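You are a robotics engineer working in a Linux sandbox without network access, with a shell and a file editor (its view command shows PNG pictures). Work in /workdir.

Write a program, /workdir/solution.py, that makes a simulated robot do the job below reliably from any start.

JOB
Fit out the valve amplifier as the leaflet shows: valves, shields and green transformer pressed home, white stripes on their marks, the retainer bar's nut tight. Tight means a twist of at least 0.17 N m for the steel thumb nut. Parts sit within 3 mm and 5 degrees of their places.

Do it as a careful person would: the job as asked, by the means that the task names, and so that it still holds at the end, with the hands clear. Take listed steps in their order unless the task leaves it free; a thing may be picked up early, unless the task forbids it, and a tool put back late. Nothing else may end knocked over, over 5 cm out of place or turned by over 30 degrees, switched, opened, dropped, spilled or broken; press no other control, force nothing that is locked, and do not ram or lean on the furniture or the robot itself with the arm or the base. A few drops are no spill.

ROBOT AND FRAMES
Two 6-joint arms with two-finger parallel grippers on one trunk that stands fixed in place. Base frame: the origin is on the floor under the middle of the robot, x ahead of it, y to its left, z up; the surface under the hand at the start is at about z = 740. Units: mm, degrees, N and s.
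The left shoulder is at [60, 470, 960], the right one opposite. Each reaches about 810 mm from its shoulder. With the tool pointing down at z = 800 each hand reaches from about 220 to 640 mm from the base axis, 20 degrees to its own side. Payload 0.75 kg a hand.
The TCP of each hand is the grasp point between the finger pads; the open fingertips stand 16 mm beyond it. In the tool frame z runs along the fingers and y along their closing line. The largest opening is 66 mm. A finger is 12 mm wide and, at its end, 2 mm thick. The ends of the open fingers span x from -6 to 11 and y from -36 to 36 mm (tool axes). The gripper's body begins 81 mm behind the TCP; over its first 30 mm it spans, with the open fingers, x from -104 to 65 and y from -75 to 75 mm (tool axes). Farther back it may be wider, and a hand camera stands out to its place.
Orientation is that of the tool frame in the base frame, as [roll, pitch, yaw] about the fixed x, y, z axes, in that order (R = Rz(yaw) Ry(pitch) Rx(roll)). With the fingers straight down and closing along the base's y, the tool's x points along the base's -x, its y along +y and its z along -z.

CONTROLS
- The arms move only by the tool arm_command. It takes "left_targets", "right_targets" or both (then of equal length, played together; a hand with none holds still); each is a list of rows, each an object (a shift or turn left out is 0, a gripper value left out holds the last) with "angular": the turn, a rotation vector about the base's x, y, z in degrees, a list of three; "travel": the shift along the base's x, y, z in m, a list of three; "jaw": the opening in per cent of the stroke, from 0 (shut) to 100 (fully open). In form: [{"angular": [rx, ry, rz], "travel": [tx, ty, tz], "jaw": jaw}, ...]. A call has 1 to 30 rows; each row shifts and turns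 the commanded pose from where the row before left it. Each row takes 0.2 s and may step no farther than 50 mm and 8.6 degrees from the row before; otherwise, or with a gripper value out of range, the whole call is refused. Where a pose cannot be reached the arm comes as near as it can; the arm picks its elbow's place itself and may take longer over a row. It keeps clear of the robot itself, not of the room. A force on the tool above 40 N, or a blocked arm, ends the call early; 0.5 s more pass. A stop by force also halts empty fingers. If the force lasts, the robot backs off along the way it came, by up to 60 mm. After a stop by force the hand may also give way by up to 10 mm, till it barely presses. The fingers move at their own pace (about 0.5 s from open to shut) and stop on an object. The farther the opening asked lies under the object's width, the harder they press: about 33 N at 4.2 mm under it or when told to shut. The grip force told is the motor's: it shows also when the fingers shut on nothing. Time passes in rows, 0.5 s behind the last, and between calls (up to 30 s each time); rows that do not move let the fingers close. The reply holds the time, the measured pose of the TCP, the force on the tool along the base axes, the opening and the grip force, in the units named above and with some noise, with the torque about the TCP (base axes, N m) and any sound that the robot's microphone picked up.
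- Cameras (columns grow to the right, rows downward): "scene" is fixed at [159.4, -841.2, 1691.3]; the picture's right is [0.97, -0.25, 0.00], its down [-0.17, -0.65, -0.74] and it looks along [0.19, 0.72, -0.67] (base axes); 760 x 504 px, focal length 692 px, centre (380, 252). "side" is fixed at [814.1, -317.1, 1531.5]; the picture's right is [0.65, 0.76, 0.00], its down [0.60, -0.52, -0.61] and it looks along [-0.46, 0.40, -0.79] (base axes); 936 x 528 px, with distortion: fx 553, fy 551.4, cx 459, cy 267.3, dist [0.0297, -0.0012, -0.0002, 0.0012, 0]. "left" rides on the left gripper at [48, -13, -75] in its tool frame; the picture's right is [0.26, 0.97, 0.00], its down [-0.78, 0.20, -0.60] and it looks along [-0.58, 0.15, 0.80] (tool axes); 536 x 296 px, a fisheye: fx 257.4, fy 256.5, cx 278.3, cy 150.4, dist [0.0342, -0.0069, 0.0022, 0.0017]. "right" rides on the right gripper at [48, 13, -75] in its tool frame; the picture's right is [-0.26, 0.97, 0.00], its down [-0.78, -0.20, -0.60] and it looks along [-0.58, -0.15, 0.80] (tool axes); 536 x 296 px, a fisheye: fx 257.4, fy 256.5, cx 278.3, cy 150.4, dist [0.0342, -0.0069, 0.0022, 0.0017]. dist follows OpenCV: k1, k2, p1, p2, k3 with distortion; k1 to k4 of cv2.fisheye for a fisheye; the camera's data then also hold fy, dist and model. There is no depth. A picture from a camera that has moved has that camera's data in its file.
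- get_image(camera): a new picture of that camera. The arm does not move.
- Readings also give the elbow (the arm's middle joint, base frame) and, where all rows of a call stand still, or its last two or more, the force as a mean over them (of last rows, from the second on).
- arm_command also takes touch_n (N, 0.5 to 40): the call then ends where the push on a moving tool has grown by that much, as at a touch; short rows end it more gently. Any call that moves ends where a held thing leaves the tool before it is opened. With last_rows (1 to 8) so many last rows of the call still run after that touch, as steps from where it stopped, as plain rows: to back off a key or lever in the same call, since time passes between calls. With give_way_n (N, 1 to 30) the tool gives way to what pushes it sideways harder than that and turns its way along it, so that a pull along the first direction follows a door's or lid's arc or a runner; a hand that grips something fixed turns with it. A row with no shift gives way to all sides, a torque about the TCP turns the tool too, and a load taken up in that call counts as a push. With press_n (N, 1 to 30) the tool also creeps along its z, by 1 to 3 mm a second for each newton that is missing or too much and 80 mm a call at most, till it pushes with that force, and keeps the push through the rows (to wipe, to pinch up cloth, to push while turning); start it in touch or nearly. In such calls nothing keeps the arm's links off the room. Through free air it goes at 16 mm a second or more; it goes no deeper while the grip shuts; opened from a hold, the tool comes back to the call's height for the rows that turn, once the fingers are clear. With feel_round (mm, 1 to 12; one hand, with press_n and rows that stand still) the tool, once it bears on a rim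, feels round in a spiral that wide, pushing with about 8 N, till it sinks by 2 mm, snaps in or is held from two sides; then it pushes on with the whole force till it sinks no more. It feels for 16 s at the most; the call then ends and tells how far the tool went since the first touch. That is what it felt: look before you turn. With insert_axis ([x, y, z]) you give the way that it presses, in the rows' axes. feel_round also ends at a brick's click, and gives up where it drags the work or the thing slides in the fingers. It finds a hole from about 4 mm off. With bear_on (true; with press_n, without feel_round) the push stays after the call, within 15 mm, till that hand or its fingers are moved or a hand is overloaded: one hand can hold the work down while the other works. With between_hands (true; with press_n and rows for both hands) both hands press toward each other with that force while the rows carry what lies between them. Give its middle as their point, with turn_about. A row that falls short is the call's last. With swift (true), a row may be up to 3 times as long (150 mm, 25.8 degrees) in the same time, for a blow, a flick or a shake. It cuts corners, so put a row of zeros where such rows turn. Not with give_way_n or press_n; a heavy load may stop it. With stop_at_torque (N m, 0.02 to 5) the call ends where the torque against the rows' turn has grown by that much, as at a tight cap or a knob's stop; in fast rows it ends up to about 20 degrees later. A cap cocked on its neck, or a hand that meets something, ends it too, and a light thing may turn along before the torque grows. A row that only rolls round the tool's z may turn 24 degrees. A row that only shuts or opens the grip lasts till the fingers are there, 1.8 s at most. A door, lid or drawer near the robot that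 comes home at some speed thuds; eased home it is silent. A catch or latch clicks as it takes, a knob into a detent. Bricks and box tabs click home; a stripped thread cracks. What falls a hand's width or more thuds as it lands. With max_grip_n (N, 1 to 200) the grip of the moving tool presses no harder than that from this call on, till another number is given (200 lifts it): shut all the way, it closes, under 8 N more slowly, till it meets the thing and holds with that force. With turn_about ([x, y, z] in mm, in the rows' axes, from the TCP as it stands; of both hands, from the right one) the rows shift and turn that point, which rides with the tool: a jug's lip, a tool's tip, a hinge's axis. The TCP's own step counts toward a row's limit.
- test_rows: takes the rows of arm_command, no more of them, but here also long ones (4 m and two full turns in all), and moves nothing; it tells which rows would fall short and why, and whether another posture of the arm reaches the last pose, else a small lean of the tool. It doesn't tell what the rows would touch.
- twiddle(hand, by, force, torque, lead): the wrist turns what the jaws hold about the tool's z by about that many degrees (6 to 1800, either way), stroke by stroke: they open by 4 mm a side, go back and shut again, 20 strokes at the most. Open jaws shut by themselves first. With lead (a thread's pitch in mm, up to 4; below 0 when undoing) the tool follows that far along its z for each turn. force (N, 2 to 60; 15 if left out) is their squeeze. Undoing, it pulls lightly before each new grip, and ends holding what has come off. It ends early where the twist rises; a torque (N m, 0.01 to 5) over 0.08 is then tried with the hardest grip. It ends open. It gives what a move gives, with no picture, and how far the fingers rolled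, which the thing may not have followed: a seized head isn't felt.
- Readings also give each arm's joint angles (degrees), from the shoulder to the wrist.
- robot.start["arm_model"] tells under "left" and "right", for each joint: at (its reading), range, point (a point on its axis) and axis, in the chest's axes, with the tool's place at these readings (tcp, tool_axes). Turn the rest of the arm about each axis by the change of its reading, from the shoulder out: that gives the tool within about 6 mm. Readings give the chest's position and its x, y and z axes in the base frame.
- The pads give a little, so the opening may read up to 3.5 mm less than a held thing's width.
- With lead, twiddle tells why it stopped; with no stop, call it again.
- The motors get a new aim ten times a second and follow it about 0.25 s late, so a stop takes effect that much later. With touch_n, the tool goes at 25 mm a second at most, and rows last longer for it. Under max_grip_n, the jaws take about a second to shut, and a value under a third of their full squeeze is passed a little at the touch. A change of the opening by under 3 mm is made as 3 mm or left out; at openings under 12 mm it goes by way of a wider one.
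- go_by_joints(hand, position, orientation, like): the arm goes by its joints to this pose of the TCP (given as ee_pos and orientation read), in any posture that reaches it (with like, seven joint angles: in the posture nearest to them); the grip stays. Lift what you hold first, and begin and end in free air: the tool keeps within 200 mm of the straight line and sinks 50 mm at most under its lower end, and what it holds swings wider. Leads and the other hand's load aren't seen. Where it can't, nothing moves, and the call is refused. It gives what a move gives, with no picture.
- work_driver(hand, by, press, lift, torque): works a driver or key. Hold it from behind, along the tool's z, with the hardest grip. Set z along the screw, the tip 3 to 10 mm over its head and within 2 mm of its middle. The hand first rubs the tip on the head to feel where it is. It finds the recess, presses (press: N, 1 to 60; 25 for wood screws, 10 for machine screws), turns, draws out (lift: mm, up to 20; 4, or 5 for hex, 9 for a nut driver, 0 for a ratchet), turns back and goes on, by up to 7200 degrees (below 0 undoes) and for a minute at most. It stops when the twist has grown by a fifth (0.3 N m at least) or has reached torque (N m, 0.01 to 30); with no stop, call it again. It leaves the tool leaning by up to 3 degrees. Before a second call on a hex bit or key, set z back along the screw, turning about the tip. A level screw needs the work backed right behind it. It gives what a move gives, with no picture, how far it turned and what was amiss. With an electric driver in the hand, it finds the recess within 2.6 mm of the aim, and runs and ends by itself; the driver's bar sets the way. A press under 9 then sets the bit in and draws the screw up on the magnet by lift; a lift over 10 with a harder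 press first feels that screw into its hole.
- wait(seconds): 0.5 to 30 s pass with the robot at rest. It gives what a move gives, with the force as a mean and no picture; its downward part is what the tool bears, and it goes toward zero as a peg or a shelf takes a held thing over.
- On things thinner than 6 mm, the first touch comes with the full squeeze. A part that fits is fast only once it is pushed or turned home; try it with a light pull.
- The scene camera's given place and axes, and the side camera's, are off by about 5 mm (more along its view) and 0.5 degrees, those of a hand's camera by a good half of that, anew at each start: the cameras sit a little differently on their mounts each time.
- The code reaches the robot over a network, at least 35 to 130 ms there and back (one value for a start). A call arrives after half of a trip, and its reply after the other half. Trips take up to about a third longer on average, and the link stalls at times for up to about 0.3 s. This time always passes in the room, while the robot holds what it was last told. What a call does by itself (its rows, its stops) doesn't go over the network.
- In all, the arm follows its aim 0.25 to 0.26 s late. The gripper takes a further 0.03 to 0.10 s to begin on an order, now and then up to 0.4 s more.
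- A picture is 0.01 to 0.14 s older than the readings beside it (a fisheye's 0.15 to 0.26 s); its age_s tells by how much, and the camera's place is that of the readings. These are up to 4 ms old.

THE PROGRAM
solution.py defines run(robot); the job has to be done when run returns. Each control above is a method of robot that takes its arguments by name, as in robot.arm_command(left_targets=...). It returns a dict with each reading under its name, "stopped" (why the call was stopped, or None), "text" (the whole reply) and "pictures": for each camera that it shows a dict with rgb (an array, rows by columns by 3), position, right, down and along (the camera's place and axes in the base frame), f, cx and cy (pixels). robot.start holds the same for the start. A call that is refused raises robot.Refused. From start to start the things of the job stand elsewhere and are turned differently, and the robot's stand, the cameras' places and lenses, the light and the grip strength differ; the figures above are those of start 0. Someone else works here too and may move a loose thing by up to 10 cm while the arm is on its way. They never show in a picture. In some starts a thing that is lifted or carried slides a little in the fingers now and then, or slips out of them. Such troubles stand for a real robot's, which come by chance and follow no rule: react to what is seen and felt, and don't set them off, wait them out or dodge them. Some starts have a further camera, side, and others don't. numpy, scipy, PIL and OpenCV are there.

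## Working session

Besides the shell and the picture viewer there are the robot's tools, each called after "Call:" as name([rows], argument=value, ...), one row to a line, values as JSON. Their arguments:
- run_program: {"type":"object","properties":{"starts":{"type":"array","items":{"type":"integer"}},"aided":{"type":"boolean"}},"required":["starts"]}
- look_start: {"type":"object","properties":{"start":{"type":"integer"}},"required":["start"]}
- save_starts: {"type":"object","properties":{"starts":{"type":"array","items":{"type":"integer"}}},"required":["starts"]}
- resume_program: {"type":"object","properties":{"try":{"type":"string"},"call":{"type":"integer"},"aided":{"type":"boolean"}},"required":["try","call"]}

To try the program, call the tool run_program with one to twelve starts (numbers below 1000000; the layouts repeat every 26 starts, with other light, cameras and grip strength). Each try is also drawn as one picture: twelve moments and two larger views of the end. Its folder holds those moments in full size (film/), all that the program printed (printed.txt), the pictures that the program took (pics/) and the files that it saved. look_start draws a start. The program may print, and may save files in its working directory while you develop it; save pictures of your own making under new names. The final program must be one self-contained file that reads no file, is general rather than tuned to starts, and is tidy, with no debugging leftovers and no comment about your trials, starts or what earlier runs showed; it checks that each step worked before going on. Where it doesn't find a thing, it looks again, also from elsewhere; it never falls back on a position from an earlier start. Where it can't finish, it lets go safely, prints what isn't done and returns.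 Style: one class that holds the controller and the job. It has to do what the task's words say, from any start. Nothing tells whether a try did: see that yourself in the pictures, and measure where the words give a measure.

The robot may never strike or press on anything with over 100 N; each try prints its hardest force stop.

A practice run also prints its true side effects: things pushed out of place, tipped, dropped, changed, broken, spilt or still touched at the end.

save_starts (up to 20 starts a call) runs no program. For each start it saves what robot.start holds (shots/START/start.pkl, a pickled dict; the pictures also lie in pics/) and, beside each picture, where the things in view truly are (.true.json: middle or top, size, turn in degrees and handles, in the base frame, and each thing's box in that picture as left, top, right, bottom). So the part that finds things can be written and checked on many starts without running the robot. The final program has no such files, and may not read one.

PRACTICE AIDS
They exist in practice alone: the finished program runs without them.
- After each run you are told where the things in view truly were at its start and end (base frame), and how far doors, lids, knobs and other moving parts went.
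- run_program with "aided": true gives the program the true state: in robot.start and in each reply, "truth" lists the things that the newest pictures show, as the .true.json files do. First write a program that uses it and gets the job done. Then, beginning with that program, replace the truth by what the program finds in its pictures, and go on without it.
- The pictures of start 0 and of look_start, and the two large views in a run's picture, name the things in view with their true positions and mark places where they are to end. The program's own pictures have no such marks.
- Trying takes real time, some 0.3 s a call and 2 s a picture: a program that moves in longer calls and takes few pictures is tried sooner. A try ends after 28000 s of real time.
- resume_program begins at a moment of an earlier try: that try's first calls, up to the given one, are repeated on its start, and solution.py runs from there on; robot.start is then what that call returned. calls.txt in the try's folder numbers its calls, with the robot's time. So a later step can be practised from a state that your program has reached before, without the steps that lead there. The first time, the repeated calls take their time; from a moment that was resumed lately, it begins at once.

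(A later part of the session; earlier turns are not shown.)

```bash
cd /workdir; cat src/35_parts* src/40_survey* 
```

```text
    # ---------------------------------------------------------------- finding the parts

    @staticmethod
    def outline(kind, eye):
        """For each piece of a thing seen from `eye`: outline points, the ways along and out, and which are exposed."""
        ahead = unit(LOOKS[kind][0][0].mean(0) - eye)
        aside = unit(np.cross(ahead, (0.01, 0.02, 1.0)))
        basis = np.column_stack([aside, np.cross(ahead, aside)])

        def flat(points):
            return (100.0 * (points - eye) @ basis / ((points - eye) @ ahead)[:, None]).astype(np.float32)

        hulls = [points[cv2.convexHull(flat(points), returnPoints=False)[:, 0]] for points, *_ in LOOKS[kind]]
        edges = []
        for hull, (_, name, count, _) in zip(hulls, LOOKS[kind]):
            loop = np.vstack([hull, hull[:1]])
            run = np.append(0.0, np.cumsum(np.linalg.norm(np.diff(flat(loop), axis=0), axis=1)))
            stops = (np.arange(count) + 0.5) * run[-1] / count
            points = np.column_stack([np.interp(stops, run, column) for column in loop.T])
            along = unit(np.diff(loop, axis=0))[np.searchsorted(run, stops) - 1]
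            across = unit(np.cross(along, points - eye))
            across *= np.sign(np.sum(across * (points - hull.mean(0)), axis=1))[:, None]
            exposed = np.full(count, np.ptp(hull[:, 2]) > 0.1 or unit(eye - hull.mean(0))[2] > 0.25)
            for other, look in zip(hulls, LOOKS[kind]):
                if other is not hull and look[1] == name != "any":
                    exposed &= [cv2.pointPolygonTest(flat(other), spot, True) < 0.0 for spot in flat(points + 1.5 * across).tolist()]
            edges.append((points, along, across, exposed))
        return edges

    def showing(self, views, point):
        """The views that have a point near enough and within their open area."""
        return [view for view in views if np.linalg.norm(view.place - point) < 480.0 and self.sample(self.layer(view, "open"), self.project(view, point[None]))[0] > 0.99]

    def consensus(self, views, name, points, share=0.5):
        """A quantile of what the views show of a layer at each point; infinite where none sees it."""
        values = np.full((len(views),) + points.shape[:-1], np.inf, np.float32)
        for row, view in zip(values, views):
            pixels = self.project(view, points)
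            seen = (self.sample(self.layer(view, "open"), pixels) > 0.99) & (np.linalg.norm(points - view.place, axis=-1) < 480.0)
            row[seen] = self.sample(self.layer(view, name), pixels[seen])
        values.sort(0)
        ranks = np.rint(share * np.maximum(np.isfinite(values).sum(0) - 1, 0)).astype(int)
        return np.take_along_axis(values, ranks[None], 0)[0]

    def match(self, views, kind, feet, frames, grain, solids):
        """How clearly the outline of a thing shows in the views at each of these poses."""
        middle = UP * np.vstack([look[0] for look in LOOKS[kind]])[:, 2].max() / 2
        slopes = np.arange(-85.0, 90.0, 10.0) if kind not in ("bar", "rack") else np.full(18, 89.0)
        if kind not in self.outlines:
            self.outlines[kind] = [self.outline(kind, middle + 300.0 * spin(1, -slope)[:, 0]) for slope in slopes]
        middles = feet + frames @ middle
        total, weight = np.zeros(len(feet)), np.full(len(feet), 0.5)
        for view in views:
            far = np.linalg.norm(middles - view.place, axis=1)
            seen = np.flatnonzero((self.sample(self.layer(view, "open"), self.project(view, middles)) > 0.99) & (far < 480.0))
            seen = seen[self.in_sight(view.place, middles[seen], solids)]
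            eyes = unit(np.einsum("ni,nij->nj", view.place - middles[seen], frames[seen]))
            bins = np.minimum(np.degrees(np.arcsin(eyes[:, 2])) // 10 + 9, 17).astype(int)
            facing = frames[seen] @ spin(2, bearing(eyes) * (slopes[0] < 0))
            score, count = np.zeros(len(seen)), np.zeros(len(seen))
            for index, (_, name, _, _) in enumerate(LOOKS[kind]):
                points, _, across, exposed = (np.array(column)[:, ::2] for column in zip(*(edges[index] for edges in self.outlines[kind])))
                pairs = np.concatenate([points - grain * across, points + grain * across], 1)[bins]
                pixels = self.project(view, feet[seen, None] + pairs @ np.swapaxes(facing, 1, 2))
                inside, outside = np.split(self.sample(self.layer(view, name.lstrip("-")), pixels), 2, 1)
                step = np.linalg.norm(inside - outside, axis=2) - 0.05 if name == "any" else (inside - outside) * (-1 if name[0] == "-" else 1)
                usable = exposed[bins] & np.logical_and(*np.split(self.sample(self.layer(view, "open"), pixels) > 0.99, 2, 1))
                score += np.sum(np.clip(step / 0.3, -1.0, 1.0) * usable, axis=1)
                count += usable.sum(1)
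            trust = (300.0 / far[seen]) ** 2 / 25.0
            total[seen] += trust * score
            weight[seen] += trust * count
        return total / weight

    def fit(self, views, kind, foot, frame, spread, reaches=(5, 3, 2), pivot=0.0, solids=None, basis=np.eye(3)):
        """Fits a thing's pose to its edges, from a guess that may be off by `spread` (shifts along a basis, turns about a pivot)."""
        centre, pieces = foot + frame @ (pivot * UP if np.ndim(pivot) == 0 else pivot), np.eye(len(LOOKS[kind]))

        def posed(values):
            turn = twist(basis @ values[3:6])
            return centre + basis @ values[:3] + turn @ (foot - centre), turn @ frame

        values, spread = np.zeros(6 + len(pieces)), np.append(spread, np.full(len(pieces), 0.5))
        for reach in reaches:
            place, axes = posed(values)
            tracks, swells, expected = [], [], 0
            for view in views:
                scale = view.focal[0] / np.linalg.norm(place + axes @ LOOKS[kind][0][0].mean(0) - view.place)
                for (points, along, across, exposed), (_, name, _, slack), piece in zip(self.outline(kind, (view.place - place) @ axes), LOOKS[kind], pieces):
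                    spots, weight = place + points @ axes.T, 1.0 / np.hypot(1.0, 2.0 * slack * scale)
                    found, normals, clear, shown = self.trace(view, spots, (along @ axes.T, across @ axes.T), name, 0.035, reach + round(slack * scale))
                    if solids is not None:
                        exposed = exposed & self.in_sight(view.place, spots, solids)
                    if kind in STRIPES:
                        exposed = exposed & ((np.abs(bearing(points)) > 40.0) | (np.abs(along[:, 2]) < 0.7))
                    use = clear & exposed
                    expected += np.sum(shown & exposed)
                    tracks.append((view, points[use], found[use], weight * normals[use]))
                    swells.append(np.tile(weight * scale * piece, (use.sum(), 1)))
            swells = np.vstack(swells)
            values, _, misses = self.adjust(lambda values: self.edge_misses(tracks, *posed(values)) + swells @ values[6:],
                                            values, 0.0 * values, spread / 2.0, 0.25 * reach, 2)
        foot, frame = posed(values)
        return Record(foot=foot, frame=frame, share=np.sum(np.abs(misses) < 1.0) / max(expected, 20), change=values)

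    @staticmethod
    def grid(xs, ys, height):
        return np.stack([*np.meshgrid(xs, ys, indexing="ij"), np.full((len(xs), len(ys)), height)], -1)

    def find_bench(self, views):
        """Finds the bay between the two tapes, the bench's front edge and the foot of the leaflet."""
        xs, ys = np.arange(200.0, 800.0, 3.0), self.amp[0][1] + np.arange(-480.0, 400.0, 2.0)
        light = np.minimum(self.consensus(views, "light", self.grid(xs, ys, TABLE)), 2.0)
        ridge = np.clip(light - np.maximum(np.roll(light, 6, 1), np.roll(light, -6, 1)), 0.0, 0.2)[(xs > 290) & (xs < 650)].mean(0)
        pairs = np.interp(ys - BAY_HALF, ys, ridge) + np.interp(ys + BAY_HALF, ys, ridge)
        self.middle = ys[np.argmax(pairs * (np.abs(ys - self.amp[0][1]) < 170.0))]
        bay = light[:, np.abs(ys - self.middle) < 170.0]
        self.front = xs[np.argmax(np.mean(np.abs(bay - 1.0) < 0.22, axis=1) > 0.5)]
        paper = (np.mean(bay > 1.15, axis=1) > 0.3) & (xs > 600.0)
        self.back = xs[paper.argmax()] - 4.0 if paper.any() else 740.0

    def home_in(self, views, kind, foot, frame, step, count, solids):
        """The best match among the poses a few steps aside of this one."""
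        tell, steps = TELLTALES[kind][0], step * np.arange(-count, count + 1.0)
        turns = np.arange(-15.0, 16.0, 5.0) if frame[2, 2] < 0.7 else np.arange(-4.0, 5.0, 2.0) if kind == "bar" else np.zeros(1)
        frames = np.tile(spin(2, turns) @ frame, (len(steps) ** 2, 1, 1))
        feet = np.repeat(self.grid(steps, steps, 0.0).reshape(-1, 3), len(turns), axis=0) + foot + tell * (frame[:, 2] - frames[:, :, 2])
        best = self.match(views, kind, feet, frames, max(step, 2.0), solids).argmax()
        return feet[best], frames[best]

    def new_part(self, kind, foot, frame, score):
        part = Record(kind=kind, score=score, seat=None, home=None, others=None, doubt=np.inf, looked=np.zeros(360), moves=0, misses=0, tried=[], turned=0.0)
        part.foot, part.frame, part.inside, part.gripped = foot, frame, (foot, frame), (foot, frame)
        part.solid = self.solid_of(kind, foot, frame) if kind in SHAPES else None
        return part

    def candidates(self, views, kind, xs, ys, lying, solids):
        """The best few poses of a kind of thing over a patch of the bench, standing or lying."""
        tell, name, least, grain = TELLTALES[kind]
        if lying:
            levels, frames = [TABLE + SHAPES[kind].radius], spin(2, np.arange(0.0, 360.0, 20.0)) @ spin(1, 90.0)
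        else:
            levels = [TABLE + tell + lift for lift in {"bar": [12.0], "shield": [0.0], "nut": [0.0], "rack": [0.0]}.get(kind, [0.0, 12.5])]
            frames = spin(2, np.arange(0.0, 180.0, 6.0) if kind in ("bar", "rack") else np.zeros(1))
        step = grain * (1.5 if lying else 1.0)
        cells = np.array([self.grid(np.arange(*xs, step), np.arange(*ys, step), level) for level in levels])
        values = np.nan_to_num(self.consensus(views, name.lstrip("-"), cells), posinf=float(name[0] == "-"))
        if name[0] == "-":
            values = np.minimum(ndimage.grey_closing(values, (1, 13, 13)), 1.3) - values
        elif kind in ("bar", "rack"):
            values = ndimage.uniform_filter(values, (1, 7, 7))
        cells = cells[(values > least) & (np.minimum(self.distance(cells, solids), self.beside(cells)) > (6.0 if lying else 0.0))]
        frames = np.tile(frames, (len(cells), 1, 1))
        cells = np.repeat(cells, len(frames) // max(len(cells), 1), axis=0)
        feet = cells - tell * frames[:, :, 2]
        scores, found = self.match(views, kind, feet, frames, grain, solids), []
        while len(found) < 3 + 2 * COUNTS.get(kind, 0) and scores.max(initial=0.0) > 0.12:
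            best = scores.argmax()
            scores[np.hypot(*(cells - cells[best]).T[:2]) < 6.0 * grain] = 0.0
            near = self.showing(views, cells[best])
            foot, frame = self.home_in(near, kind, feet[best], frames[best], step / 2.5, 2, solids)
            fit = self.fit(near, kind, foot, frame, (3, 3, 2, 2, 2, 5) if lying else (8, 8, 8, 0.2, 0.2, 8), (2, 2) if lying else (3, 2), tell, solids)
            score = self.match(near, kind, fit.foot[None], fit.frame[None], 2.0, solids)[0]
            found.append(self.new_part(kind, fit.foot, fit.frame, score + fit.share / 2))
        return found

    def find_parts(self, views, xs, ys):
        """Adds the parts that are still unaccounted for, as far as they show on this patch of the bench."""
        for kind in ("bar", "green", "large", "shield", "small", "nut"):
            missing = COUNTS[kind] - sum(part.kind == kind for part in self.parts)
            if not missing:
                continue
            solids = self.solids()
            found = self.candidates(views, kind, xs, ys, False, solids)
            if kind == "small" or kind in ("green", "large") and sum(part.score > 0.9 for part in found) < missing:
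                found += self.candidates(views, kind, xs, ys, True, solids)
            for part in sorted(found, key=lambda part: -part.score):
                axis = part.foot + np.linspace(0.45, 0.9, 5)[:, None] * SHAPES[kind].height * part.frame[:, 2]
                apart = self.distance(axis, self.solids()).min() > min(SHAPES[kind].radius, 12.0) - (8.0 if self.lies(part) else 4.0)
                if missing and apart and part.score > (0.7 if kind == "nut" else 0.55):
                    self.parts.append(part)
                    missing -= 1
            for view in views:
                view.layers = {name: view.layers[name] for name in ("open", "grey") if name in view.layers}

    def find_fixtures(self, views):
        """Finds the rack, and how high the things of the neighbouring bays stand."""
        racks = self.candidates(views, "rack", (self.front + 50.0, self.back - 50.0), (self.middle - 220.0, self.middle + 220.0), False, self.amp_solids())
        for rack in sorted((rack for rack in racks if rack.score > 0.55), key=lambda rack: -rack.score)[:1]:
            self.fixtures.append(np.array([*rack.foot[:2], bearing(rack.frame[:, 0]), 105.0, 55.0, 0.0, TABLE + 22.0]))
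        xs, ys, zs = (FIELD_LOW[axis] + FIELD_STEP * np.arange(FIELD_SIZE[axis]) for axis in range(3))
        beside = np.abs(np.abs(ys - self.middle) - BAY_HALF - 110.0) < 90.0
        taken = np.zeros(FIELD_SIZE, bool)
        taken[:, beside, 0] = ((xs > self.front + 10.0) & (xs < self.back))[:, None]
        for level in np.flatnonzero(zs < TABLE + 110.0)[1:]:
            cells = self.grid(xs, ys[beside], zs[level])[taken[:, beside, level - 1]]
            stays = np.zeros(taken[:, beside, level].shape, bool)
            stays[taken[:, beside, level - 1]] = self.consensus(views, "vivid", cells, 0.2) > 0.3
            taken[:, beside, level] = ndimage.binary_opening(stays, np.ones((3, 3)))
        taken[..., 0] = False
        self.field = (ndimage.distance_transform_edt(~taken) * FIELD_STEP - FIELD_STEP / 2).astype(np.float32)

    def beside(self, points):
        """From each point to the things of the neighbouring bays."""
        cells = np.clip(np.rint((points - FIELD_LOW) / FIELD_STEP), 0, np.array(FIELD_SIZE) - 1).astype(np.int16)
        return self.field[cells[..., 0], cells[..., 1], cells[..., 2]]

    def stripe_signs(self, views, kind, foot, frame, solids=()):
        """For each degree round a keyed part's own axes: how much it looks like the stripe, and how well it is seen."""
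        angles = np.arange(360.0)
        total, weight = np.zeros(360), np.zeros(360)
        for view in views:
            for radii, heights, flank, square in STRIPES[kind]:
                points = foot + (np.array(radii)[..., None] * compass(angles)[:, None] + np.array(heights)[..., None] * UP) @ frame.T
                normals = (compass(angles) if np.ndim(heights) else np.tile(UP, (360, 1))) @ frame.T
                pixels, middles = self.project(view, points), points.mean(1)
                facing = np.sum(normals * unit((view.place - middles) @ (np.eye(3) - np.ndim(heights) * np.outer(frame[:, 2], frame[:, 2]))), axis=1)
                shade = self.sample(self.layer(view, "white" if kind == "large" else "green"), pixels) * (1.0 if kind == "large" else -1.0)
                inside = ndimage.uniform_filter1d(shade, 7, axis=0, mode="wrap")
                ridge = np.quantile(inside - np.maximum(np.roll(shade, flank, 0), np.roll(shade, -flank, 0)), 0.35, axis=1)
                width = np.linalg.norm(np.roll(pixels, 6, 0) - np.roll(pixels, -6, 0), axis=2).mean(1)
                seen = (self.sample(self.layer(view, "open"), pixels).min(1) > 0.99) & (facing > square) & self.in_sight(view.place, middles, solids)
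                trust = seen * np.clip(width / 6.0 - 0.25, 0.0, 1.0) * np.clip(np.linalg.norm(pixels[:, 0] - pixels[:, -1], axis=1) / 12.0, 0.0, 1.0)
                total += trust * np.clip(ridge, -0.05, 0.3)
                weight += trust
        return total, weight

    # ---------------------------------------------------------------- the survey

    def park(self, arm):
        self.follow(arm, self.swing(arm, self.joints_for(arm, np.array([370.0, -430.0 * arm.sign, 1080.0]), attitude(0.0, 10.0))))

    def viewpoint(self, arm, target, heading, lean, distance, off=20.0):
        """Joint angles from which the camera has the target above the fingers, leaning no more than needed."""
        outward = bearing(target - arm.shoulder)
        for share in np.linspace(0.0, 1.0, 21):
            axes = attitude(heading + share * wrap(outward - heading), lean + share * (45.0 - lean))
            place = target - axes @ (distance * spin(1, -off)[:, 2] + (48.0, 0.0, -75.0))
            place[2] = max(place[2], 950.0)
            if self.inverse(arm, place, axes)[1] < 565.0:
                return self.joints_for(arm, place, axes)
        return None

    def visit(self, arm, target, *how):
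        joints = self.viewpoint(arm, np.array(target, float), *how)
        if joints is None:
            return []
        self.follow(arm, self.swing(arm, joints), rest=2)
        return [self.look(arm)]

    def sweep(self, arm, turn=0.0):
        """Views of this arm's half of the bench."""
        views = []
        for row, (y, heading) in enumerate(((215.0, 15.0), (90.0, 40.0), (-35.0, 20.0))):
            for x in (290.0, 400.0, 510.0, 630.0)[::-1 if row % 2 else 1]:
                views += self.visit(arm, (x, -y * arm.sign, TABLE), (heading + turn) * arm.sign, -12.0, 310.0)
        return views

    def circle_round(self, arm, target):
        """Views of one place from four sides."""
        outward, views = bearing(target - arm.shoulder), []
        for turn, lean, distance in ((55, -10, 270), (15, 35, 240), (-35, 25, 250), (-60, -10, 270)):
            views += self.visit(arm, target, outward - turn * arm.sign, lean, distance, 24.0)
        return views

    def survey(self):
        """Looks the bench over with both hands, finds the amplifier and calibrates the arms on it."""
        views = []
        self.park(self.arms["right"])
        for arm in self.arms.values():
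            own = self.sweep(arm)
            for view in own[::4]:
                self.sight_fingers(view)
            self.amp = self.search_amp(own)
            own += self.circle_round(arm, self.amp[0])
            self.park(arm)
            for view in own:
                self.place_view(view)
                guess = self.search_amp([view], bearing(self.amp[1][:, 0]) + np.arange(-8.0, 9.0, 4.0))
                sighting = self.sight_amp([view], guess, (10, 3), (6, 3, 2, 1.5))
                if sighting.share > 0.75 and sighting.count > 100 and np.linalg.norm(sighting.amp[0] - self.amp[0]) < 45:
                    self.add_sighting(sighting)
                view.layers.clear()
            views += own
        if not self.sightings:
            raise Trouble("the amplifier was not found")
        self.calibrate()
        self.calibrate()
        for view in views:
            self.place_view(view)
        return views

    def follow_amp(self, views):
        """Finds the amplifier again, in case it has been moved, and with it the parts that sit in it."""
        views = sorted(views, key=lambda view: np.linalg.norm(self.project(view, self.amp[0]) - (view.centre[0], 90.0)))[:10]
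        best = max((self.sight_amp(views, guess, (10, 3), (7, 4, 2, 1.5)) for guess in (self.amp, self.search_amp(views))), key=lambda found: found.share)
        if best.share > 0.45 and np.linalg.norm(best.amp[0] - self.amp[0]) + np.linalg.norm(untwist(best.amp[1] @ self.amp[1].T)) > 4.0:
            old, self.amp = self.amp, (np.append(best.amp[0][:2], DECK), spin(2, bearing(best.amp[1][:, 0])))
            turn = self.amp[1] @ old[1].T
            for part in self.parts:
                if part.seat:
                    self.put_at(part, self.amp[0] + turn @ (part.foot - old[0]), turn @ part.frame)

    def find_loose(self, views):
        """Adds the missing parts that these views show, and reads their stripes."""
        known = len(self.parts)
        self.find_parts(views, (self.front + 5.0, self.back - 10.0), (self.middle - 290.0, self.middle + 290.0))
        for part in self.parts[known:]:
            self.read_stripe(part, self.showing(views, part.foot + TELLTALES[part.kind][0] * part.frame[:, 2]), self.solids(part))

    def look_again(self):
        """Looks the bench over anew, each time from other sides, for what has moved or is missing."""
        views, self.rounds = [], self.rounds + 1
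        for arm in self.arms.values():
            self.retire(arm)
        for arm in (arm for arm in self.arms.values() if not arm.holds):
            self.set_jaw(arm, STROKE)
            views += self.sweep(arm, (0.0, -25.0, 25.0)[self.rounds % 3])
            for place in self.lost:
                views += self.circle_round(arm, np.append(place[:2], TABLE + 20.0))
            self.park(arm)
        self.lost = []
        self.follow_amp(views)
        for part in self.loose():
            near = self.showing(views, part.foot + TELLTALES[part.kind][0] * part.frame[:, 2])
            if all(part is not arm.holds for arm in self.arms.values()) and len(near) > 2 and not self.confirm(part, near, 3):
                self.parts = [other for other in self.parts if other is not part]
        self.find_loose(views)
```

```bash
cd /workdir; cat src/50_plan* src/60_grasp*
```

```text
    # ---------------------------------------------------------------- keeping clear

    @staticmethod
    def finger_cloud(gap):
        """Points on the outline of both fingers in the tool frame."""
        points = []
        for z in (16, 11, 5, -2, -10, -19, -28, -37, -46, -56, -66):
            x0, x1, y0, y1 = (np.interp(-z, -FINGER_SECTIONS[:, 0], column) for column in FINGER_SECTIONS.T[1:])
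            points += [(x, gap / 2 + y, z) for x in np.linspace(x0, x1, int((x1 - x0) / 11) + 2) for y in (y0, y1)]
        return np.vstack([points, np.array(points) * (1, -1, 1)])

    @staticmethod
    def body_cloud():
        """Points on the faces of the hand's body in the tool frame."""
        points = []
        for box in HAND_BOXES:
            low, high = np.array(box[::2], float), np.array(box[1::2], float)
            grid = np.stack(np.meshgrid(*(np.linspace(a, b, int((b - a) / 21) + 2) for a, b in zip(low, high))), -1).reshape(-1, 3)
            points.append(grid[np.any((grid == low) | (grid == high), axis=1)])
        return np.vstack(points)

    def solids(self, *without):
        """All that stands on the bench, as rows for `distance`."""
        rows = [part.solid for part in self.parts if not any(part is other for other in without)]
        return np.vstack([self.amp_solids(), *self.fixtures, *rows])

    def room(self, points, solids):
        """Free room round each point: to the solids, the bench, the beam before it and the leaflets behind it."""
        behind = (self.back + 0.4 * (points[..., 2] - TABLE) - points[..., 0]) / 1.08
        beam = np.maximum(points[..., 0] - BEAM_FRONT, points[..., 2] - BEAM_TOP)
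        room = np.minimum(np.minimum(points[..., 2] - TABLE + 6.0, np.minimum(behind, beam)), np.minimum(self.beside(points), 40.0))
        low = points[..., 2] < solids[:, 6].max() + 40.0
        if low.any():
            spots = points[low]
            gaps = np.maximum(np.maximum(spots[:, :2].min(0) - solids[:, :2], solids[:, :2] - spots[:, :2].max(0)), 0.0)
            near = np.linalg.norm(gaps, axis=1) - np.hypot(solids[:, 3], solids[:, 4]) - solids[:, 5] < 40.0
            room[low] = np.minimum(room[low], self.distance(spots, solids[near]))
        return room

    def clearance(self, arm, places, axes, gap, solids, load=None):
        """Least free room of the fingers, a load, the hand and the forearm at each of these poses."""
        fingers = self.finger_cloud(gap)
        cloud = np.vstack([fingers, np.zeros((0, 3)) if load is None else load, self.body])
        margins = np.where(np.arange(len(cloud)) < len(cloud) - len(self.body), 0.0, 6.0)
        room = self.room((places[..., None, :] + cloud @ np.swapaxes(axes, -1, -2)).astype(np.float32), solids) - margins
        wrist = places - axes[..., 2] * HAND
        forearm = wrist[..., None, :] + unit(arm.shoulder + 330.0 * UP - wrist)[..., None, :] * np.array([[20.0], [50.0], [85.0]])
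        return np.minimum(room.min(-1), self.room(forearm - 32.0 * UP, solids).min(-1) - 15.0)

    def path_clearance(self, arm, path):
        """Clearance along a path of joint angles, with what the hand holds."""
        path = np.array([arm.joints, *path])
        fine = [a + (b - a) * share for a, b in zip(path, path[1:]) for share in (0.34, 0.67, 1.0)]
        places, axes = (np.array(column) for column in zip(*(self.tool_pose(arm, joints) for joints in [path[0], *fine])))
        return self.clearance(arm, places, axes, arm.gap, self.solids(arm.holds), arm.holds and arm.holds.cloud)

    def raised(self, arm, joints, height, stretch=580.0):
        """The same attitude with the tool no lower than this, drawn toward the shoulder as far as the reach asks."""
        place, axes = self.tool_pose(arm, joints)
        place = place + UP * max(height - place[2], 0.0)
        stretch = max(stretch, self.inverse(arm, *self.tool_pose(arm, joints))[1] + 0.5)
        while self.inverse(arm, place, axes)[1] > stretch:
            place = place + 2.0 * unit((arm.shoulder - place) * (1, 1, 0))
        return place, axes

    def travel(self, arm, goal, rest=0):
        """Goes to these joint angles by the lowest way that keeps clear."""
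        for other in self.arms.values():
            if other is not arm and -other.sign * self.tool_pose(other)[0][1] < 400.0:
                self.retire(other)
        best = (-np.inf, None)
        for height in (0.0, 860.0, 900.0, 935.0, 970.0, 1010.0, 1050.0):
            rise = self.straight(arm, *self.raised(arm, arm.joints, height), 30.0)
            fall = self.straight(arm, *self.raised(arm, goal, height), 30.0, goal)[::-1] + [goal]
            path = rise + self.swing(arm, fall[0], rise[-1]) + fall[1:]
            path = [joints for before, joints in zip([arm.joints] + path, path) if np.abs(joints - before).max() > 1e-3] or [goal]
            room = self.path_clearance(arm, path)
            steps = np.arange(len(room))
            wanted = np.minimum(np.minimum(room[0] - 1.0 + 0.6 * steps, room[-1] - 1.0 + 0.6 * steps[::-1]), 16.0)
            best = max(best, (np.min(room - wanted), path), key=lambda entry: entry[0])
            if best[0] >= 0.0:
                break
        if best[0] < -10.0:
            raise Trouble(f"the {arm.side} arm finds no free way")
        self.follow(arm, best[1], rest=rest)

    def retire(self, arm):
        self.move(arm, *self.raised(arm, arm.joints, 1000.0), 35.0)
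        self.park(arm)

    # ---------------------------------------------------------------- choosing grips

    @staticmethod
    def solid_of(kind, foot, frame):
        shape = SHAPES[kind]
        middle = foot + frame[:, 2] * shape.height / 2
        if kind == "bar":
            return np.array([*middle[:2], bearing(frame[:, 0]), BAR_HALF, shape.radius, 0.0, middle[2] + 4 + BAR_HALF * abs(frame[2, 0])])
        slant = np.hypot(*frame[:2, 2])
        top = middle[2] + abs(frame[2, 2]) * shape.height / 2 + slant * shape.radius
        return np.array([*middle[:2], bearing(frame[:, 2]), slant * max(shape.height - 1.4 * shape.radius, 0.0) / 2, 0.0, shape.radius, top])

    @staticmethod
    def cloud_of(kind):
        """Points on a part's surface in its own frame."""
        shape = SHAPES[kind]
        if kind == "bar":
            return np.array([(x, y, 0.0) for x in np.linspace(-BAR_HALF, BAR_HALF, 9) for y in (-shape.radius, 0.0, shape.radius)])
        return np.vstack([shape.radius * compass(np.arange(0.0, 360.0, 45.0)) + z * UP for z in np.linspace(0.0, shape.height, 5)])

    def rate(self, arm, kind, foot, frame, places, axes, solids):
        """How well tool poses suit for holding a part where it stands: mm of free room, less some drawbacks."""
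        joints, stretch = self.inverse(arm, places, axes)
        stretch = np.maximum(stretch, self.inverse(arm, places + 60.0 * UP, axes)[1] - 4.0)
        usable = (stretch < 599.0) & (joints[..., 4] > 9.0) & (axes[..., 2, 2] < -0.2) & (np.abs(axes[..., 2, 1]) < 0.7)
        joints = joints - arm.error[:6]
        usable &= np.all((joints > JOINT_LOW) & (joints < JOINT_HIGH), axis=-1)
        merit = np.full(usable.shape, -99.0)
        if usable.any():
            room = self.clearance(arm, places[usable], axes[usable], 2.0 * SHAPES[kind].radius + OPENING, solids)
            body = places[usable][:, None] + self.body @ np.swapaxes(axes[usable], -1, -2)
            room = np.minimum(room, self.distance(body.astype(np.float32), [self.solid_of(kind, foot, frame)]).min(-1) - 3.0)
            merit[usable] = np.minimum(room, 9.0 + 0.1 * room)
        merit -= 0.1 * np.maximum(stretch - 570.0, 0.0) + 0.3 * np.maximum(joints[..., 1] - 62.0, 0.0) + 0.1 * np.maximum(28.0 - joints[..., 4], 0.0)
        return merit - 0.01 * np.maximum(np.abs(joints[..., 5]) - 90.0, 0.0) - 6.0 * np.abs(axes[..., 2, 1])

    def grip_tables(self, kind, foot, frame, solids, depth=None):
        """For each arm the tool poses round a part, by grip, lean and turn, and how well each one suits."""
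        shape = SHAPES[kind]
        turned = frame @ spin(2, np.arange(0.0, 360.0, 180.0 if kind == "bar" else TURN_STEP))
        spots = np.array([(along, 0.0, height) for along, height in shape.grips])
        axes = np.broadcast_to(turned @ attitude(0.0, LEANS)[:, None], (len(spots), len(LEANS), len(turned), 3, 3))
        places = foot + np.einsum("tij,gj->gti", turned, spots)[:, None] - axes @ (PAD[0], 0.0, depth or shape.depth)
        unseen = np.maximum((spots[:, 2:] - 5.0) * np.sin(np.radians(LEANS)) - 34.0, 0.0)
        drawback = (np.interp(LEANS, (-90.0, -60.0, -5.0, 15.0, 40.0, 75.0), (3.0, 4.0, 0.4, 0.0, 0.5, 2.6)) + 0.12 * unseen + 0.5 * np.arange(len(spots))[:, None])[..., None]
        return [Record(arm=arm, places=places, axes=axes, merit=self.rate(arm, kind, foot, frame, places, axes, solids) - drawback)
                for arm in self.arms.values()]

    @staticmethod
    def lies(part):
        return part.frame[2, 2] < 0.7

    def depth_for(self, part):
        """How far along the fingers a part is taken: a thin one that lies needs the very tips."""
        return 10.5 if part.kind == "small" and self.lies(part) else SHAPES[part.kind].depth

    def tables_of(self, part, solids=None):
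        """The grips on a part where it is; those that were tried in vain count less."""
        tables = self.grip_tables(part.kind, part.foot, part.frame, self.solids(part) if solids is None else solids, self.depth_for(part))
        for table in tables:
            for arm, axes in part.tried:
                table.merit -= 2.0 * (arm is table.arm) * (np.sum(table.axes * axes, axis=(-1, -2)) > 2.8)
        return tables

    @staticmethod
    def with_leeway(merit):
        """The merit of poses from which the hand also has to go round the part."""
        near, far = (ndimage.minimum_filter1d(np.maximum(merit, floor), size, mode="wrap") for floor, size in ((-6.0, 5), (0.0, 11)))
        return np.minimum(merit, 0.75 * near + 0.25 * far + 1.0)

    def best_move(self, part, sources, targets, turning=False):
        """The best grip with which one hand can both take a part and put it, with its stripe nearest to the mark."""
        moves = []
        for source, target in zip(sources, targets):
            taking, putting = source.merit[..., None], (self.with_leeway(target.merit) if turning else target.merit)[..., None, :]
            merit = 0.9 * np.minimum(taking, putting) + 0.1 * np.maximum(taking, putting)
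            if turning and np.isfinite(part.doubt):
                turns = np.arange(0.0, 360.0, TURN_STEP)
                merit = merit - 0.012 * np.abs(wrap(turns[:, None] - turns))
            index = np.unravel_index(merit.argmax(), merit.shape)
            moves.append(Record(part=part, merit=merit[index], arm=source.arm, place=source.places[index[:3]], axes=source.axes[index[:3]], aside=None))
        return max(moves, key=lambda move: move.merit)

    def grip_in_place(self, part):
        tables = self.tables_of(part)
        for table in tables if part.kind in TURNED else ():
            table.merit = self.with_leeway(table.merit)
        return self.best_move(part, tables, tables)

    def free_spots(self, part, count, shunned=()):
        """Some places on the bench, apart from each other, that are clear and easy to reach."""
        cells = self.grid(np.arange(self.front + 35.0, 560.0, 10.0), self.middle + np.arange(-190.0, 191.0, 10.0), TABLE).reshape(-1, 3)
        size = BAR_HALF if part.kind == "bar" else SHAPES[part.kind].radius
        room = np.minimum(self.distance(cells + 5.0 * UP, [*self.solids(), *shunned]), self.beside(cells + 12.0 * UP)) - size
        far = np.max([np.linalg.norm((cells - arm.shoulder)[:, :2], axis=1) for arm in self.arms.values()], axis=0)
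        score, spots = np.where(room > 14.0, np.minimum(room, 45.0) - 0.12 * np.maximum(far - 560.0, 0.0), -np.inf), []
        while len(spots) < count and np.isfinite(score.max()):
            spots.append(cells[score.argmax()])
            score[np.linalg.norm(cells - spots[-1], axis=1) < 70.0] = -np.inf
        return spots

    @staticmethod
    def resting_poses(kind, spot, lying=False):
        """The ways in which a part can stand or lie on a spot of the bench."""
        if lying:
            frames = spin(2, np.arange(0.0, 360.0, 45.0)) @ spin(1, 90.0)
            return [(spot + SHAPES[kind].radius * UP - SHAPES[kind].height / 2 * frame[:, 2], frame) for frame in frames]
        return [(spot, frame) for frame in spin(2, np.arange(0.0, 180.0 if kind == "bar" else 1.0, 30.0))]

    def move_aside(self, part, sources, targets=None, more=(), shunned=()):
        """The best move of a part to a free spot from which it can go on; one that cannot be stood up yet is laid down better."""
        solids, depth, best = np.vstack([self.solids(part), *more]), self.depth_for(part), Record(part=part, merit=-99.0, aside=None)
        spots, upright = self.free_spots(part, 6, shunned), []
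        for lying in (False, True):
            if lying and (best.merit > 2.0 or not self.lies(part)):
                break
            across = np.where(np.abs(np.abs(LEANS) - 90.0) < 12.0, 0.5, -99.0)[:, None]
            goals = [Record(merit=np.maximum(np.max([table.merit for table in tables], axis=0), across)) for tables in zip(*upright)] if lying else targets
            for pose in (pose for spot in spots for pose in self.resting_poses(part.kind, spot, lying)):
                arrivals = self.grip_tables(part.kind, *pose, solids, depth)
                tables = self.grip_tables(part.kind, *pose, solids) if self.lies(part) and not lying else arrivals
                move = self.best_move(part, sources, arrivals)
                onward = self.best_move(part, tables, goals or tables, part.kind in TURNED and targets is not None and not lying).merit
                move.merit, move.aside = 0.9 * min(move.merit, onward) + 0.1 * max(move.merit, onward) - lying, pose
                best = max(best, move, key=lambda move: move.merit)
                upright += [] if lying else [arrivals]
        return best

    def home_pose(self, kind, spot, amp=None):
        """Foot and axes of a part at home, its stripe along the first axis."""
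        amp = amp or self.amp
        return self.on_amp(*spot, SHAPES[kind].home, amp), amp[1] @ spin(2, -90.0 * (kind in STRIPES))

    def home_solid(self, kind, spot):
        return self.solid_of(kind, *self.home_pose(kind, spot))

    def in_order(self, steps, before=()):
        """Sorts steps so that each leaves the hands room for the later ones."""
        def ease(step):
            solids = np.vstack([self.amp_solids(), *(self.home_solid(*other) for other in [*before, *steps] if other != step)])
            merits = [table.merit for table in self.grip_tables(step[0], *self.home_pose(*step), solids)]
            return max((self.with_leeway(merit) if step[0] in TURNED else merit).max() for merit in merits)

        steps, order = list(steps), []
        while steps:
            order.insert(0, max(steps, key=ease))
            steps.remove(order[0])
        return order

    def loose(self, kind=None):
        return [part for part in self.parts if part.seat is None and kind in (None, part.kind)]

    def move_toward(self, part, spot, sources):
        """The best move of a part to its place, or to a spot on the way where it gets a better grip."""
        pose, solids = self.home_pose(part.kind, spot), self.solids(part)
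        move = self.best_move(part, sources, self.grip_tables(part.kind, *pose, solids, self.depth_for(part)), part.kind in TURNED)
        if move.merit < 5.0 and part.moves < 4:
            aside = self.move_aside(part, sources, self.grip_tables(part.kind, *pose, solids))
            move = aside if aside.merit > move.merit + 1.5 else move
        return move

    def make_room(self, move, plan, seen=()):
        """A move, or first that of a loose part that is in its way; `plan` gives the move from a part's grips."""
        part = move.part
        others = [other for other in self.loose() if not any(other is known for known in (part, *seen))]
        blockers = [other for other in others if np.hypot(*(other.foot - part.foot)[:2]) < 15.0 and other.foot[2] > part.foot[2] + 5.0]
        shunned, least = [], -99.0
        if not blockers and move.merit < 2.0:
            free = plan(self.tables_of(part, self.solids(part, *others)))
            if free.merit > move.merit + 1.5:
                hand = free.place + np.vstack([self.finger_cloud(2.0 * SHAPES[part.kind].radius + OPENING), self.body]) @ free.axes.T
                blockers, least = [other for other in self.by_distance(hand, others, 14.0) if other.moves < 3], max(move.merit, -6.0)
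                shunned = [(*(free.place - 70.0 * free.axes[:, 2])[:2], 0.0, 0.0, 0.0, 75.0, DECK)]
        for other in blockers:
            def away(sources, other=other):
                return self.move_aside(other, sources, shunned=shunned)

            first = away(self.tables_of(other))
            first = first if seen else self.make_room(first, away, [part])
            if first.merit > least:
                return first
        return move

    def rescue(self, part, filled):
        """The move aside of a part that would be hard to get at once a place is filled, if that helps."""
        fixed = self.solids(*self.loose())
        later = max(table.merit.max() for table in self.tables_of(part, np.vstack([fixed, filled])))
        if later > 4.0 or later > max(table.merit.max() for table in self.tables_of(part, fixed)) - 0.3:
            return None

        def away(sources):
            return self.move_aside(part, sources, more=[filled])

        move = self.make_room(away(self.tables_of(part)), away)
        return move if move.merit > max(later - 2.0, -6.0) else None

    def next_move(self, kind, spot):
        """What to carry next toward filling a place: the part itself, or something that has to be set aside first."""
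        for part in self.parts:
            if part.kind == kind and part.seat == spot:
                shield = self.cover_of(part)
                return self.move_aside(shield, self.tables_of(shield)) if shield else self.grip_in_place(part)
        if not self.loose(kind):
            raise Trouble("it is not to be seen")
        options = [self.move_toward(part, spot, self.tables_of(part)) for part in self.loose(kind)]
        best = max(options, key=lambda move: min(move.merit, 6.0) + 0.01 * move.part.foot[0] - 1.5 * bool(move.aside) - 0.7 * move.part.misses)
        move = self.make_room(best, lambda sources: self.move_toward(best.part, spot, sources))
        others = [part for part in self.loose() if part is not move.part and part.moves < 2 and not move.aside]
        return next(filter(None, (self.rescue(part, self.home_solid(kind, spot)) for part in others)), move)
```

```bash
cd /workdir; cat src/70_handle* 
```

```text
    # ---------------------------------------------------------------- taking, holding and letting go

    def put_at(self, part, foot, frame):
        part.foot, part.frame, part.solid = foot, frame, self.solid_of(part.kind, foot, frame)

    @staticmethod
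    def hand_for(part, foot, frame):
        """The tool pose that puts a held part at this pose."""
        axes = frame @ part.inside[1].T
        return foot - axes @ part.inside[0], axes

    def held_pose(self, arm, inside=None):
        place, axes = self.tool_pose(arm)
        foot, frame = inside or arm.holds.inside
        return place + axes @ foot, axes @ frame

    def hold_as(self, arm, foot, frame):
        """Notes where the held part is in the hand."""
        part, (place, axes) = arm.holds, self.tool_pose(arm)
        part.inside = ((foot - place) @ axes, axes.T @ frame)
        part.cloud = part.inside[0] + self.cloud_of(part.kind) @ part.inside[1].T

    def past_load(self, view):
        """The view with the held part blanked out."""
        mask = self.open_area(view)
        if view.arm.holds:
            corners = self.project(view, view.arm.holds.cloud, self.mounted(view.arm, view.mount))
            hull = cv2.convexHull(np.rint(np.clip(corners, -2000, 2000)).astype(np.int32))
            cv2.polylines(cv2.fillConvexPoly(mask, hull, 0.0), [hull], True, 0.0, 9)
        return Record(**{**vars(view), "layers": {**view.layers, "open": mask}})

    def vantage(self, arm, place, axes, points, solids):
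        """Joint angles near a tool pose, and no lower, from which the camera sees most of these points."""
        view = self.past_load(Record(**{**vars(arm.view), "gap": arm.gap}))
        ways = np.meshgrid(np.arange(-30.0, 151.0, 15.0), np.arange(-60.0, 61.0, 20.0), np.arange(0.0, 61.0, 20.0), np.arange(0.0, 37.0, 12.0))
        ways = np.stack(ways, -1).reshape(-1, 4)
        places, axes = place + ways[:, :3] @ spin(2, bearing(axes[:, 1]) + 90.0).T, axes @ spin(1, ways[:, 3])
        camera = self.mounted(arm)
        seen = self.sample(cv2.erode(view.layers["open"], np.ones((13, 13)), borderValue=0), self.project(view, (points - places[:, None]) @ axes, camera))
        eyes = np.repeat(places + axes @ camera[0], len(points), axis=0)
        seen *= self.in_sight(eyes, np.tile(points, (len(places), 1)), solids).reshape(seen.shape)
        joints, stretch = self.inverse(arm, places, axes)
        score = np.minimum(seen.mean(1), 0.95) - np.linalg.norm(ways * (1, 1, 1, 2.5), axis=1) / 500.0
        score -= 9.0 * ((stretch > 599.0) | (joints[:, 4] < 9.0) | np.any((joints < JOINT_LOW) | (joints > JOINT_HIGH), axis=1))
        best = np.argsort(-score)[:150]
        room = self.clearance(arm, places[best], axes[best], arm.gap, self.solids(arm.holds), arm.holds and arm.holds.cloud)
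        best = best[np.argmax(score[best] - 0.05 * np.maximum(10.0 - room, 0.0))]
        return self.joints_for(arm, places[best], axes[best])

    def confirm(self, part, views, steps):
        """Corrects the pose of a loose part by close views; tells whether it shows there."""
        solids, tell, lying = self.solids(part), TELLTALES[part.kind][0], self.lies(part)
        solids = solids[solids[:, 6] > TABLE + 20.0]
        foot, frame = part.foot, part.frame
        if steps:
            level = SHAPES[part.kind].radius - tell * frame[2, 2] if lying else 12.0 * (foot[2] > TABLE + 6.0)
            foot, frame = self.home_in(views, part.kind, np.append(foot[:2], TABLE + level), frame, 1.5, steps, solids)
        depth = 0.5 if steps else 2.0
        spread = (4, 4, depth, 2, 2, 6) if lying else (5, 5, depth, 0.5, 0.5, 5 if part.kind == "bar" else 0.01)
        fit = self.fit(views, part.kind, foot, frame, spread, (6, 3, 2), tell, solids)
        part.score = self.match(views, part.kind, fit.foot[None], fit.frame[None], 1.5, solids)[0] + fit.share / 2
        if part.score > 0.45:
            self.put_at(part, fit.foot, fit.frame)
        return part.score > 0.45

    def forget(self, part, place):
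        self.parts = [other for other in self.parts if other is not part]
        self.lost.append(place)

    def locate(self, part, views):
        """Corrects the pose of a part that is about to be taken; a seated one goes with the amplifier."""
        if part.seat:
            self.sight_again(views)
            self.put_at(part, np.append(self.on_amp(*part.seat, DECK, views[0].arm.amp)[:2], part.foot[2]), part.frame)
        elif not self.confirm(part, views, 5 * (len(views) == 1)) and len(views) == 1:
            self.forget(part, part.foot)
            raise Trouble(f"a {NAMES[part.kind]} is not where it was")

    def take(self, move):
        """Finds a part again from close by and grips it."""
        part, arm = move.part, move.arm
        part.inside = part.planned = ((part.foot - move.place) @ move.axes, move.axes.T @ part.frame)
        self.set_jaw(arm, self.opening_for(arm, part, move.place, move.axes), 1)
        points = part.foot + self.cloud_of(part.kind) @ part.frame.T
        self.travel(arm, self.vantage(arm, np.append(move.place[:2], part.solid[6] + 28.0), move.axes, points, self.solids(part)), rest=2)
        views, arm.amp = [self.look(arm)], self.amp
        self.locate(part, views)
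        self.reach_for(arm, part)
        views.append(self.look(arm))
        self.locate(part, views)
        self.read_stripe(part, views, self.solids(part))
        self.clasp(arm, part)
        self.pops = []

    def lift(self, arm):
        """Lifts the held part off whatever it stands on or in."""
        part = arm.holds
        height = self.tool_pose(arm)[0][2] + (70.0 if part.seat and part.kind == "shield" else 35.0)
        part.seat = None
        self.move(arm, *self.raised(arm, arm.joints, height, 602.0), 10.0, rest=1)
        part.home, part.others, self.pops = None, None, []
        self.inspect(arm)

    def reach_for(self, arm, part):
        """Brings the open fingers down on both sides of a part."""
        pad = np.array([PAD[0], 0.0, self.depth_for(part)])
        place, axes = self.hand_for(part, part.foot, part.frame)
        above = self.raised(arm, self.joints_for(arm, place, axes), part.solid[6] + 28.0, 602.0)[0]
        self.travel(arm, self.joints_for(arm, above, axes), rest=1)
        self.settle(arm, pad, above + axes @ pad, 2.0, 8.0)
        if not self.lower(arm, pad, place + axes @ pad, axes):
            raise Trouble(f"the fingers met something over a {NAMES[part.kind]}")
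        self.settle(arm, pad, place + axes @ pad, 1.5, 2.5)

    def clasp(self, arm, part):
        """Shuts the fingers on a part, which they bring into the middle and square to themselves."""
        place, axes = self.hand_for(part, part.foot, part.frame)
        self.settle(arm, PAD, place + axes @ PAD)
        self.set_jaw(arm, 0.0)
        if abs(arm.gap - 2.0 * SHAPES[part.kind].radius + 1.0) > 3.5:
            if arm.gap < 5.0 and not part.seat:
                self.forget(part, part.foot)
            self.set_jaw(arm, 2.0 * SHAPES[part.kind].radius + OPENING + 3.0)
            raise Trouble(f"the fingers did not close on the {NAMES[part.kind]}")
        place, axes = self.tool_pose(arm)
        across = axes[:, 1] @ part.frame * ((0, 1, 0) if part.kind == "bar" else (1, 1, 0))
        turn = twist(np.degrees(np.cross(part.frame @ unit(across), axes[:, 1])))
        foot = place + turn @ (part.foot - place)
        arm.holds = part
        self.hold_as(arm, foot - ((foot - place) @ axes[:, 1]) * axes[:, 1], turn @ part.frame)
        part.gripped = part.inside

    def inspect(self, arm, carried=True):
        """Looks at the held part and corrects how it sits in the fingers, also after a slip."""
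        part, view = arm.holds, self.look(arm)
        if arm.gap < 2.0 * SHAPES[part.kind].radius - 9.0:
            arm.holds = None
            self.forget(part, view.tool[0])
            raise Trouble(f"the {NAMES[part.kind]} slipped out of the fingers")
        foot, frame = self.held_pose(arm, part.gripped)
        basis = np.column_stack([np.cross(view.tool[1][:, 1], frame[:, 2]), view.tool[1][:, 1], frame[:, 2]])
        pad = view.tool[0] + view.tool[1] @ PAD
        spread = (1.0, 1.0, 1.5, 1.5, 3.0, 1.5) if part.kind == "bar" else (0.5, 1.5, 1.5, 1.5, 0.3, 0.01)
        fit = self.fit([view], part.kind, foot, frame, spread, (5, 3, 2), (pad - foot) @ frame, None, basis)
        if carried:
            slips = np.stack(np.meshgrid(np.arange(-6.0, 6.1, 1.5), np.arange(-15.0, 6.1, 1.5), np.arange(-18.0, 18.1, 3.0)), -1).reshape(-1, 3)
            turns = basis @ spin(1, slips[:, 2]) @ basis.T
            feet, frames = pad + turns @ (foot - pad) + slips[:, :2] @ basis[:, ::2].T, turns @ frame
            size = np.linalg.norm(slips * (4.0, 1.0, 0.5 if part.kind == "bar" else 2.5), axis=1)
            best = np.argmax(self.match([view], part.kind, feet, frames, 1.5, ()) - 0.008 * size)
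            slid = self.fit([view], part.kind, feet[best], frames[best], spread, (5, 3, 2), (pad - foot) @ frame, None, basis)
            if slid.share > max(fit.share + 0.18, 0.5):
                self.hold_as(arm, slid.foot, slid.frame)
                part.gripped, fit = part.inside, slid
        if fit.share > 0.4:
            self.hold_as(arm, fit.foot, fit.frame)
        self.put_at(part, *self.held_pose(arm))
        return view

    def read_stripe(self, part, views, solids=()):
        """Turns a keyed part's first axis toward its stripe as the views show it; the more squarely seen, the more it counts."""
        if part.kind not in STRIPES:
            return
        total, weight = self.stripe_signs(views, part.kind, part.foot, part.frame, solids)
        score = ndimage.gaussian_filter1d(total / (weight + 0.5), 2.0, mode="wrap")
        near = score.argmax() + np.arange(-10, 11)
        if score.max() < 0.04 or weight[near % 360].min() < 0.3:
            part.looked += ndimage.minimum_filter1d(weight, 21, mode="wrap")
            part.doubt = np.inf if part.looked[0] > 1.5 and part.doubt > 3.0 else part.doubt
            return
        angle = wrap(np.average(near, weights=np.maximum(score[near % 360] - 0.5 * score.max(), 0.0)))
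        eye = (views[-1].place - part.foot) @ part.frame
        doubt = np.hypot(0.9, 5.0 * np.sin(np.radians(bearing(eye) - angle))) + 3.0 * (len(views) > 2)
        share = 1.0 if abs(angle) > 12.0 else 1.0 / (1.0 + (doubt / part.doubt) ** 2)
        turn = spin(2, share * angle)
        part.frame, part.looked = part.frame @ turn, np.zeros(360)
        part.doubt = doubt if abs(angle) > 12.0 else min(doubt, part.doubt)
        part.inside, part.gripped = ((foot, frame @ turn) for foot, frame in (part.inside, part.gripped))

    def best_turn(self, arm, foot, frame, free=True):
        """Axes for the held part at a place that suit the hand: any turn of `frame`, the nearer the better for a stripe."""
        part = arm.holds
        turns = np.arange(-180.0, 180.0, 180.0 if part.kind == "bar" else TURN_STEP)
        frames = frame @ spin(2, turns)
        places, axes = self.hand_for(part, foot, frames)
        merit = self.rate(arm, part.kind, foot, frame, places, axes, self.solids(part))
        if part.kind in TURNED and not free:
            merit = self.with_leeway(merit) - 0.012 * np.abs(turns) * np.isfinite(part.doubt)
        return frames[merit.argmax()], merit.max()

    def opening_for(self, arm, part, place, axes):
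        """How wide the fingers may open round a part at this tool pose."""
        gaps, solids = np.minimum(2.0 * SHAPES[part.kind].radius + np.arange(8.0, 25.0, 2.0), STROKE), self.solids(part)
        rooms = [self.room(place + self.finger_cloud(gap) @ axes.T, solids).min() for gap in gaps]
        return gaps[np.argmax(np.minimum(rooms, (gaps - gaps[0]) / 2.0 + 4.0) + 0.01 * gaps)]

    def release(self, arm):
        """Opens the fingers without a jerk and lifts them clear of the part."""
        part = arm.holds
        self.relax(arm, 0.8)
        self.set_jaw(arm, self.opening_for(arm, part, *self.tool_pose(arm)), 2)
        arm.holds = None
        self.rise(arm, part.solid[6] + 30.0)

    def rise(self, arm, height):
        self.move(arm, *self.raised(arm, arm.joints, height, 602.0), 10.0)

    def set_down(self, arm, spot, frame):
        """Puts the held part on the bench."""
        part = arm.holds
        frame, merit = self.best_turn(arm, spot, frame)
        self.travel(arm, self.joints_for(arm, *self.hand_for(part, spot + 22.0 * UP, frame)), rest=2)
        self.inspect(arm)
        self.move(arm, *self.hand_for(part, spot + 7.0 * UP, frame), 6.0, rest=2)
        self.touch_down(arm, part.inside[0], spot - 12.0 * UP)
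        foot = self.held_pose(arm)[0]
        self.put_at(part, np.append(foot[:2], np.clip(foot[2], spot[2] - 3.0, spot[2] + 3.0)), frame)
        part.moves, part.tried, part.doubt = part.moves + 1, [], np.hypot(part.doubt, 2.0)
        self.release(arm)

    def put_away(self, arm):
        """Puts the held part on the free spot that suits the hand best."""
        part = arm.holds
        poses = [pose for spot in self.free_spots(part, 8) for lying in {False, self.lies(part)} for pose in self.resting_poses(part.kind, spot, lying)]
        if not poses:
            raise Trouble("there is no free spot on the bench")
        self.set_down(arm, *max(poses, key=lambda pose: self.best_turn(arm, *pose)[1] + 6.0 * pose[1][2, 2]))
```

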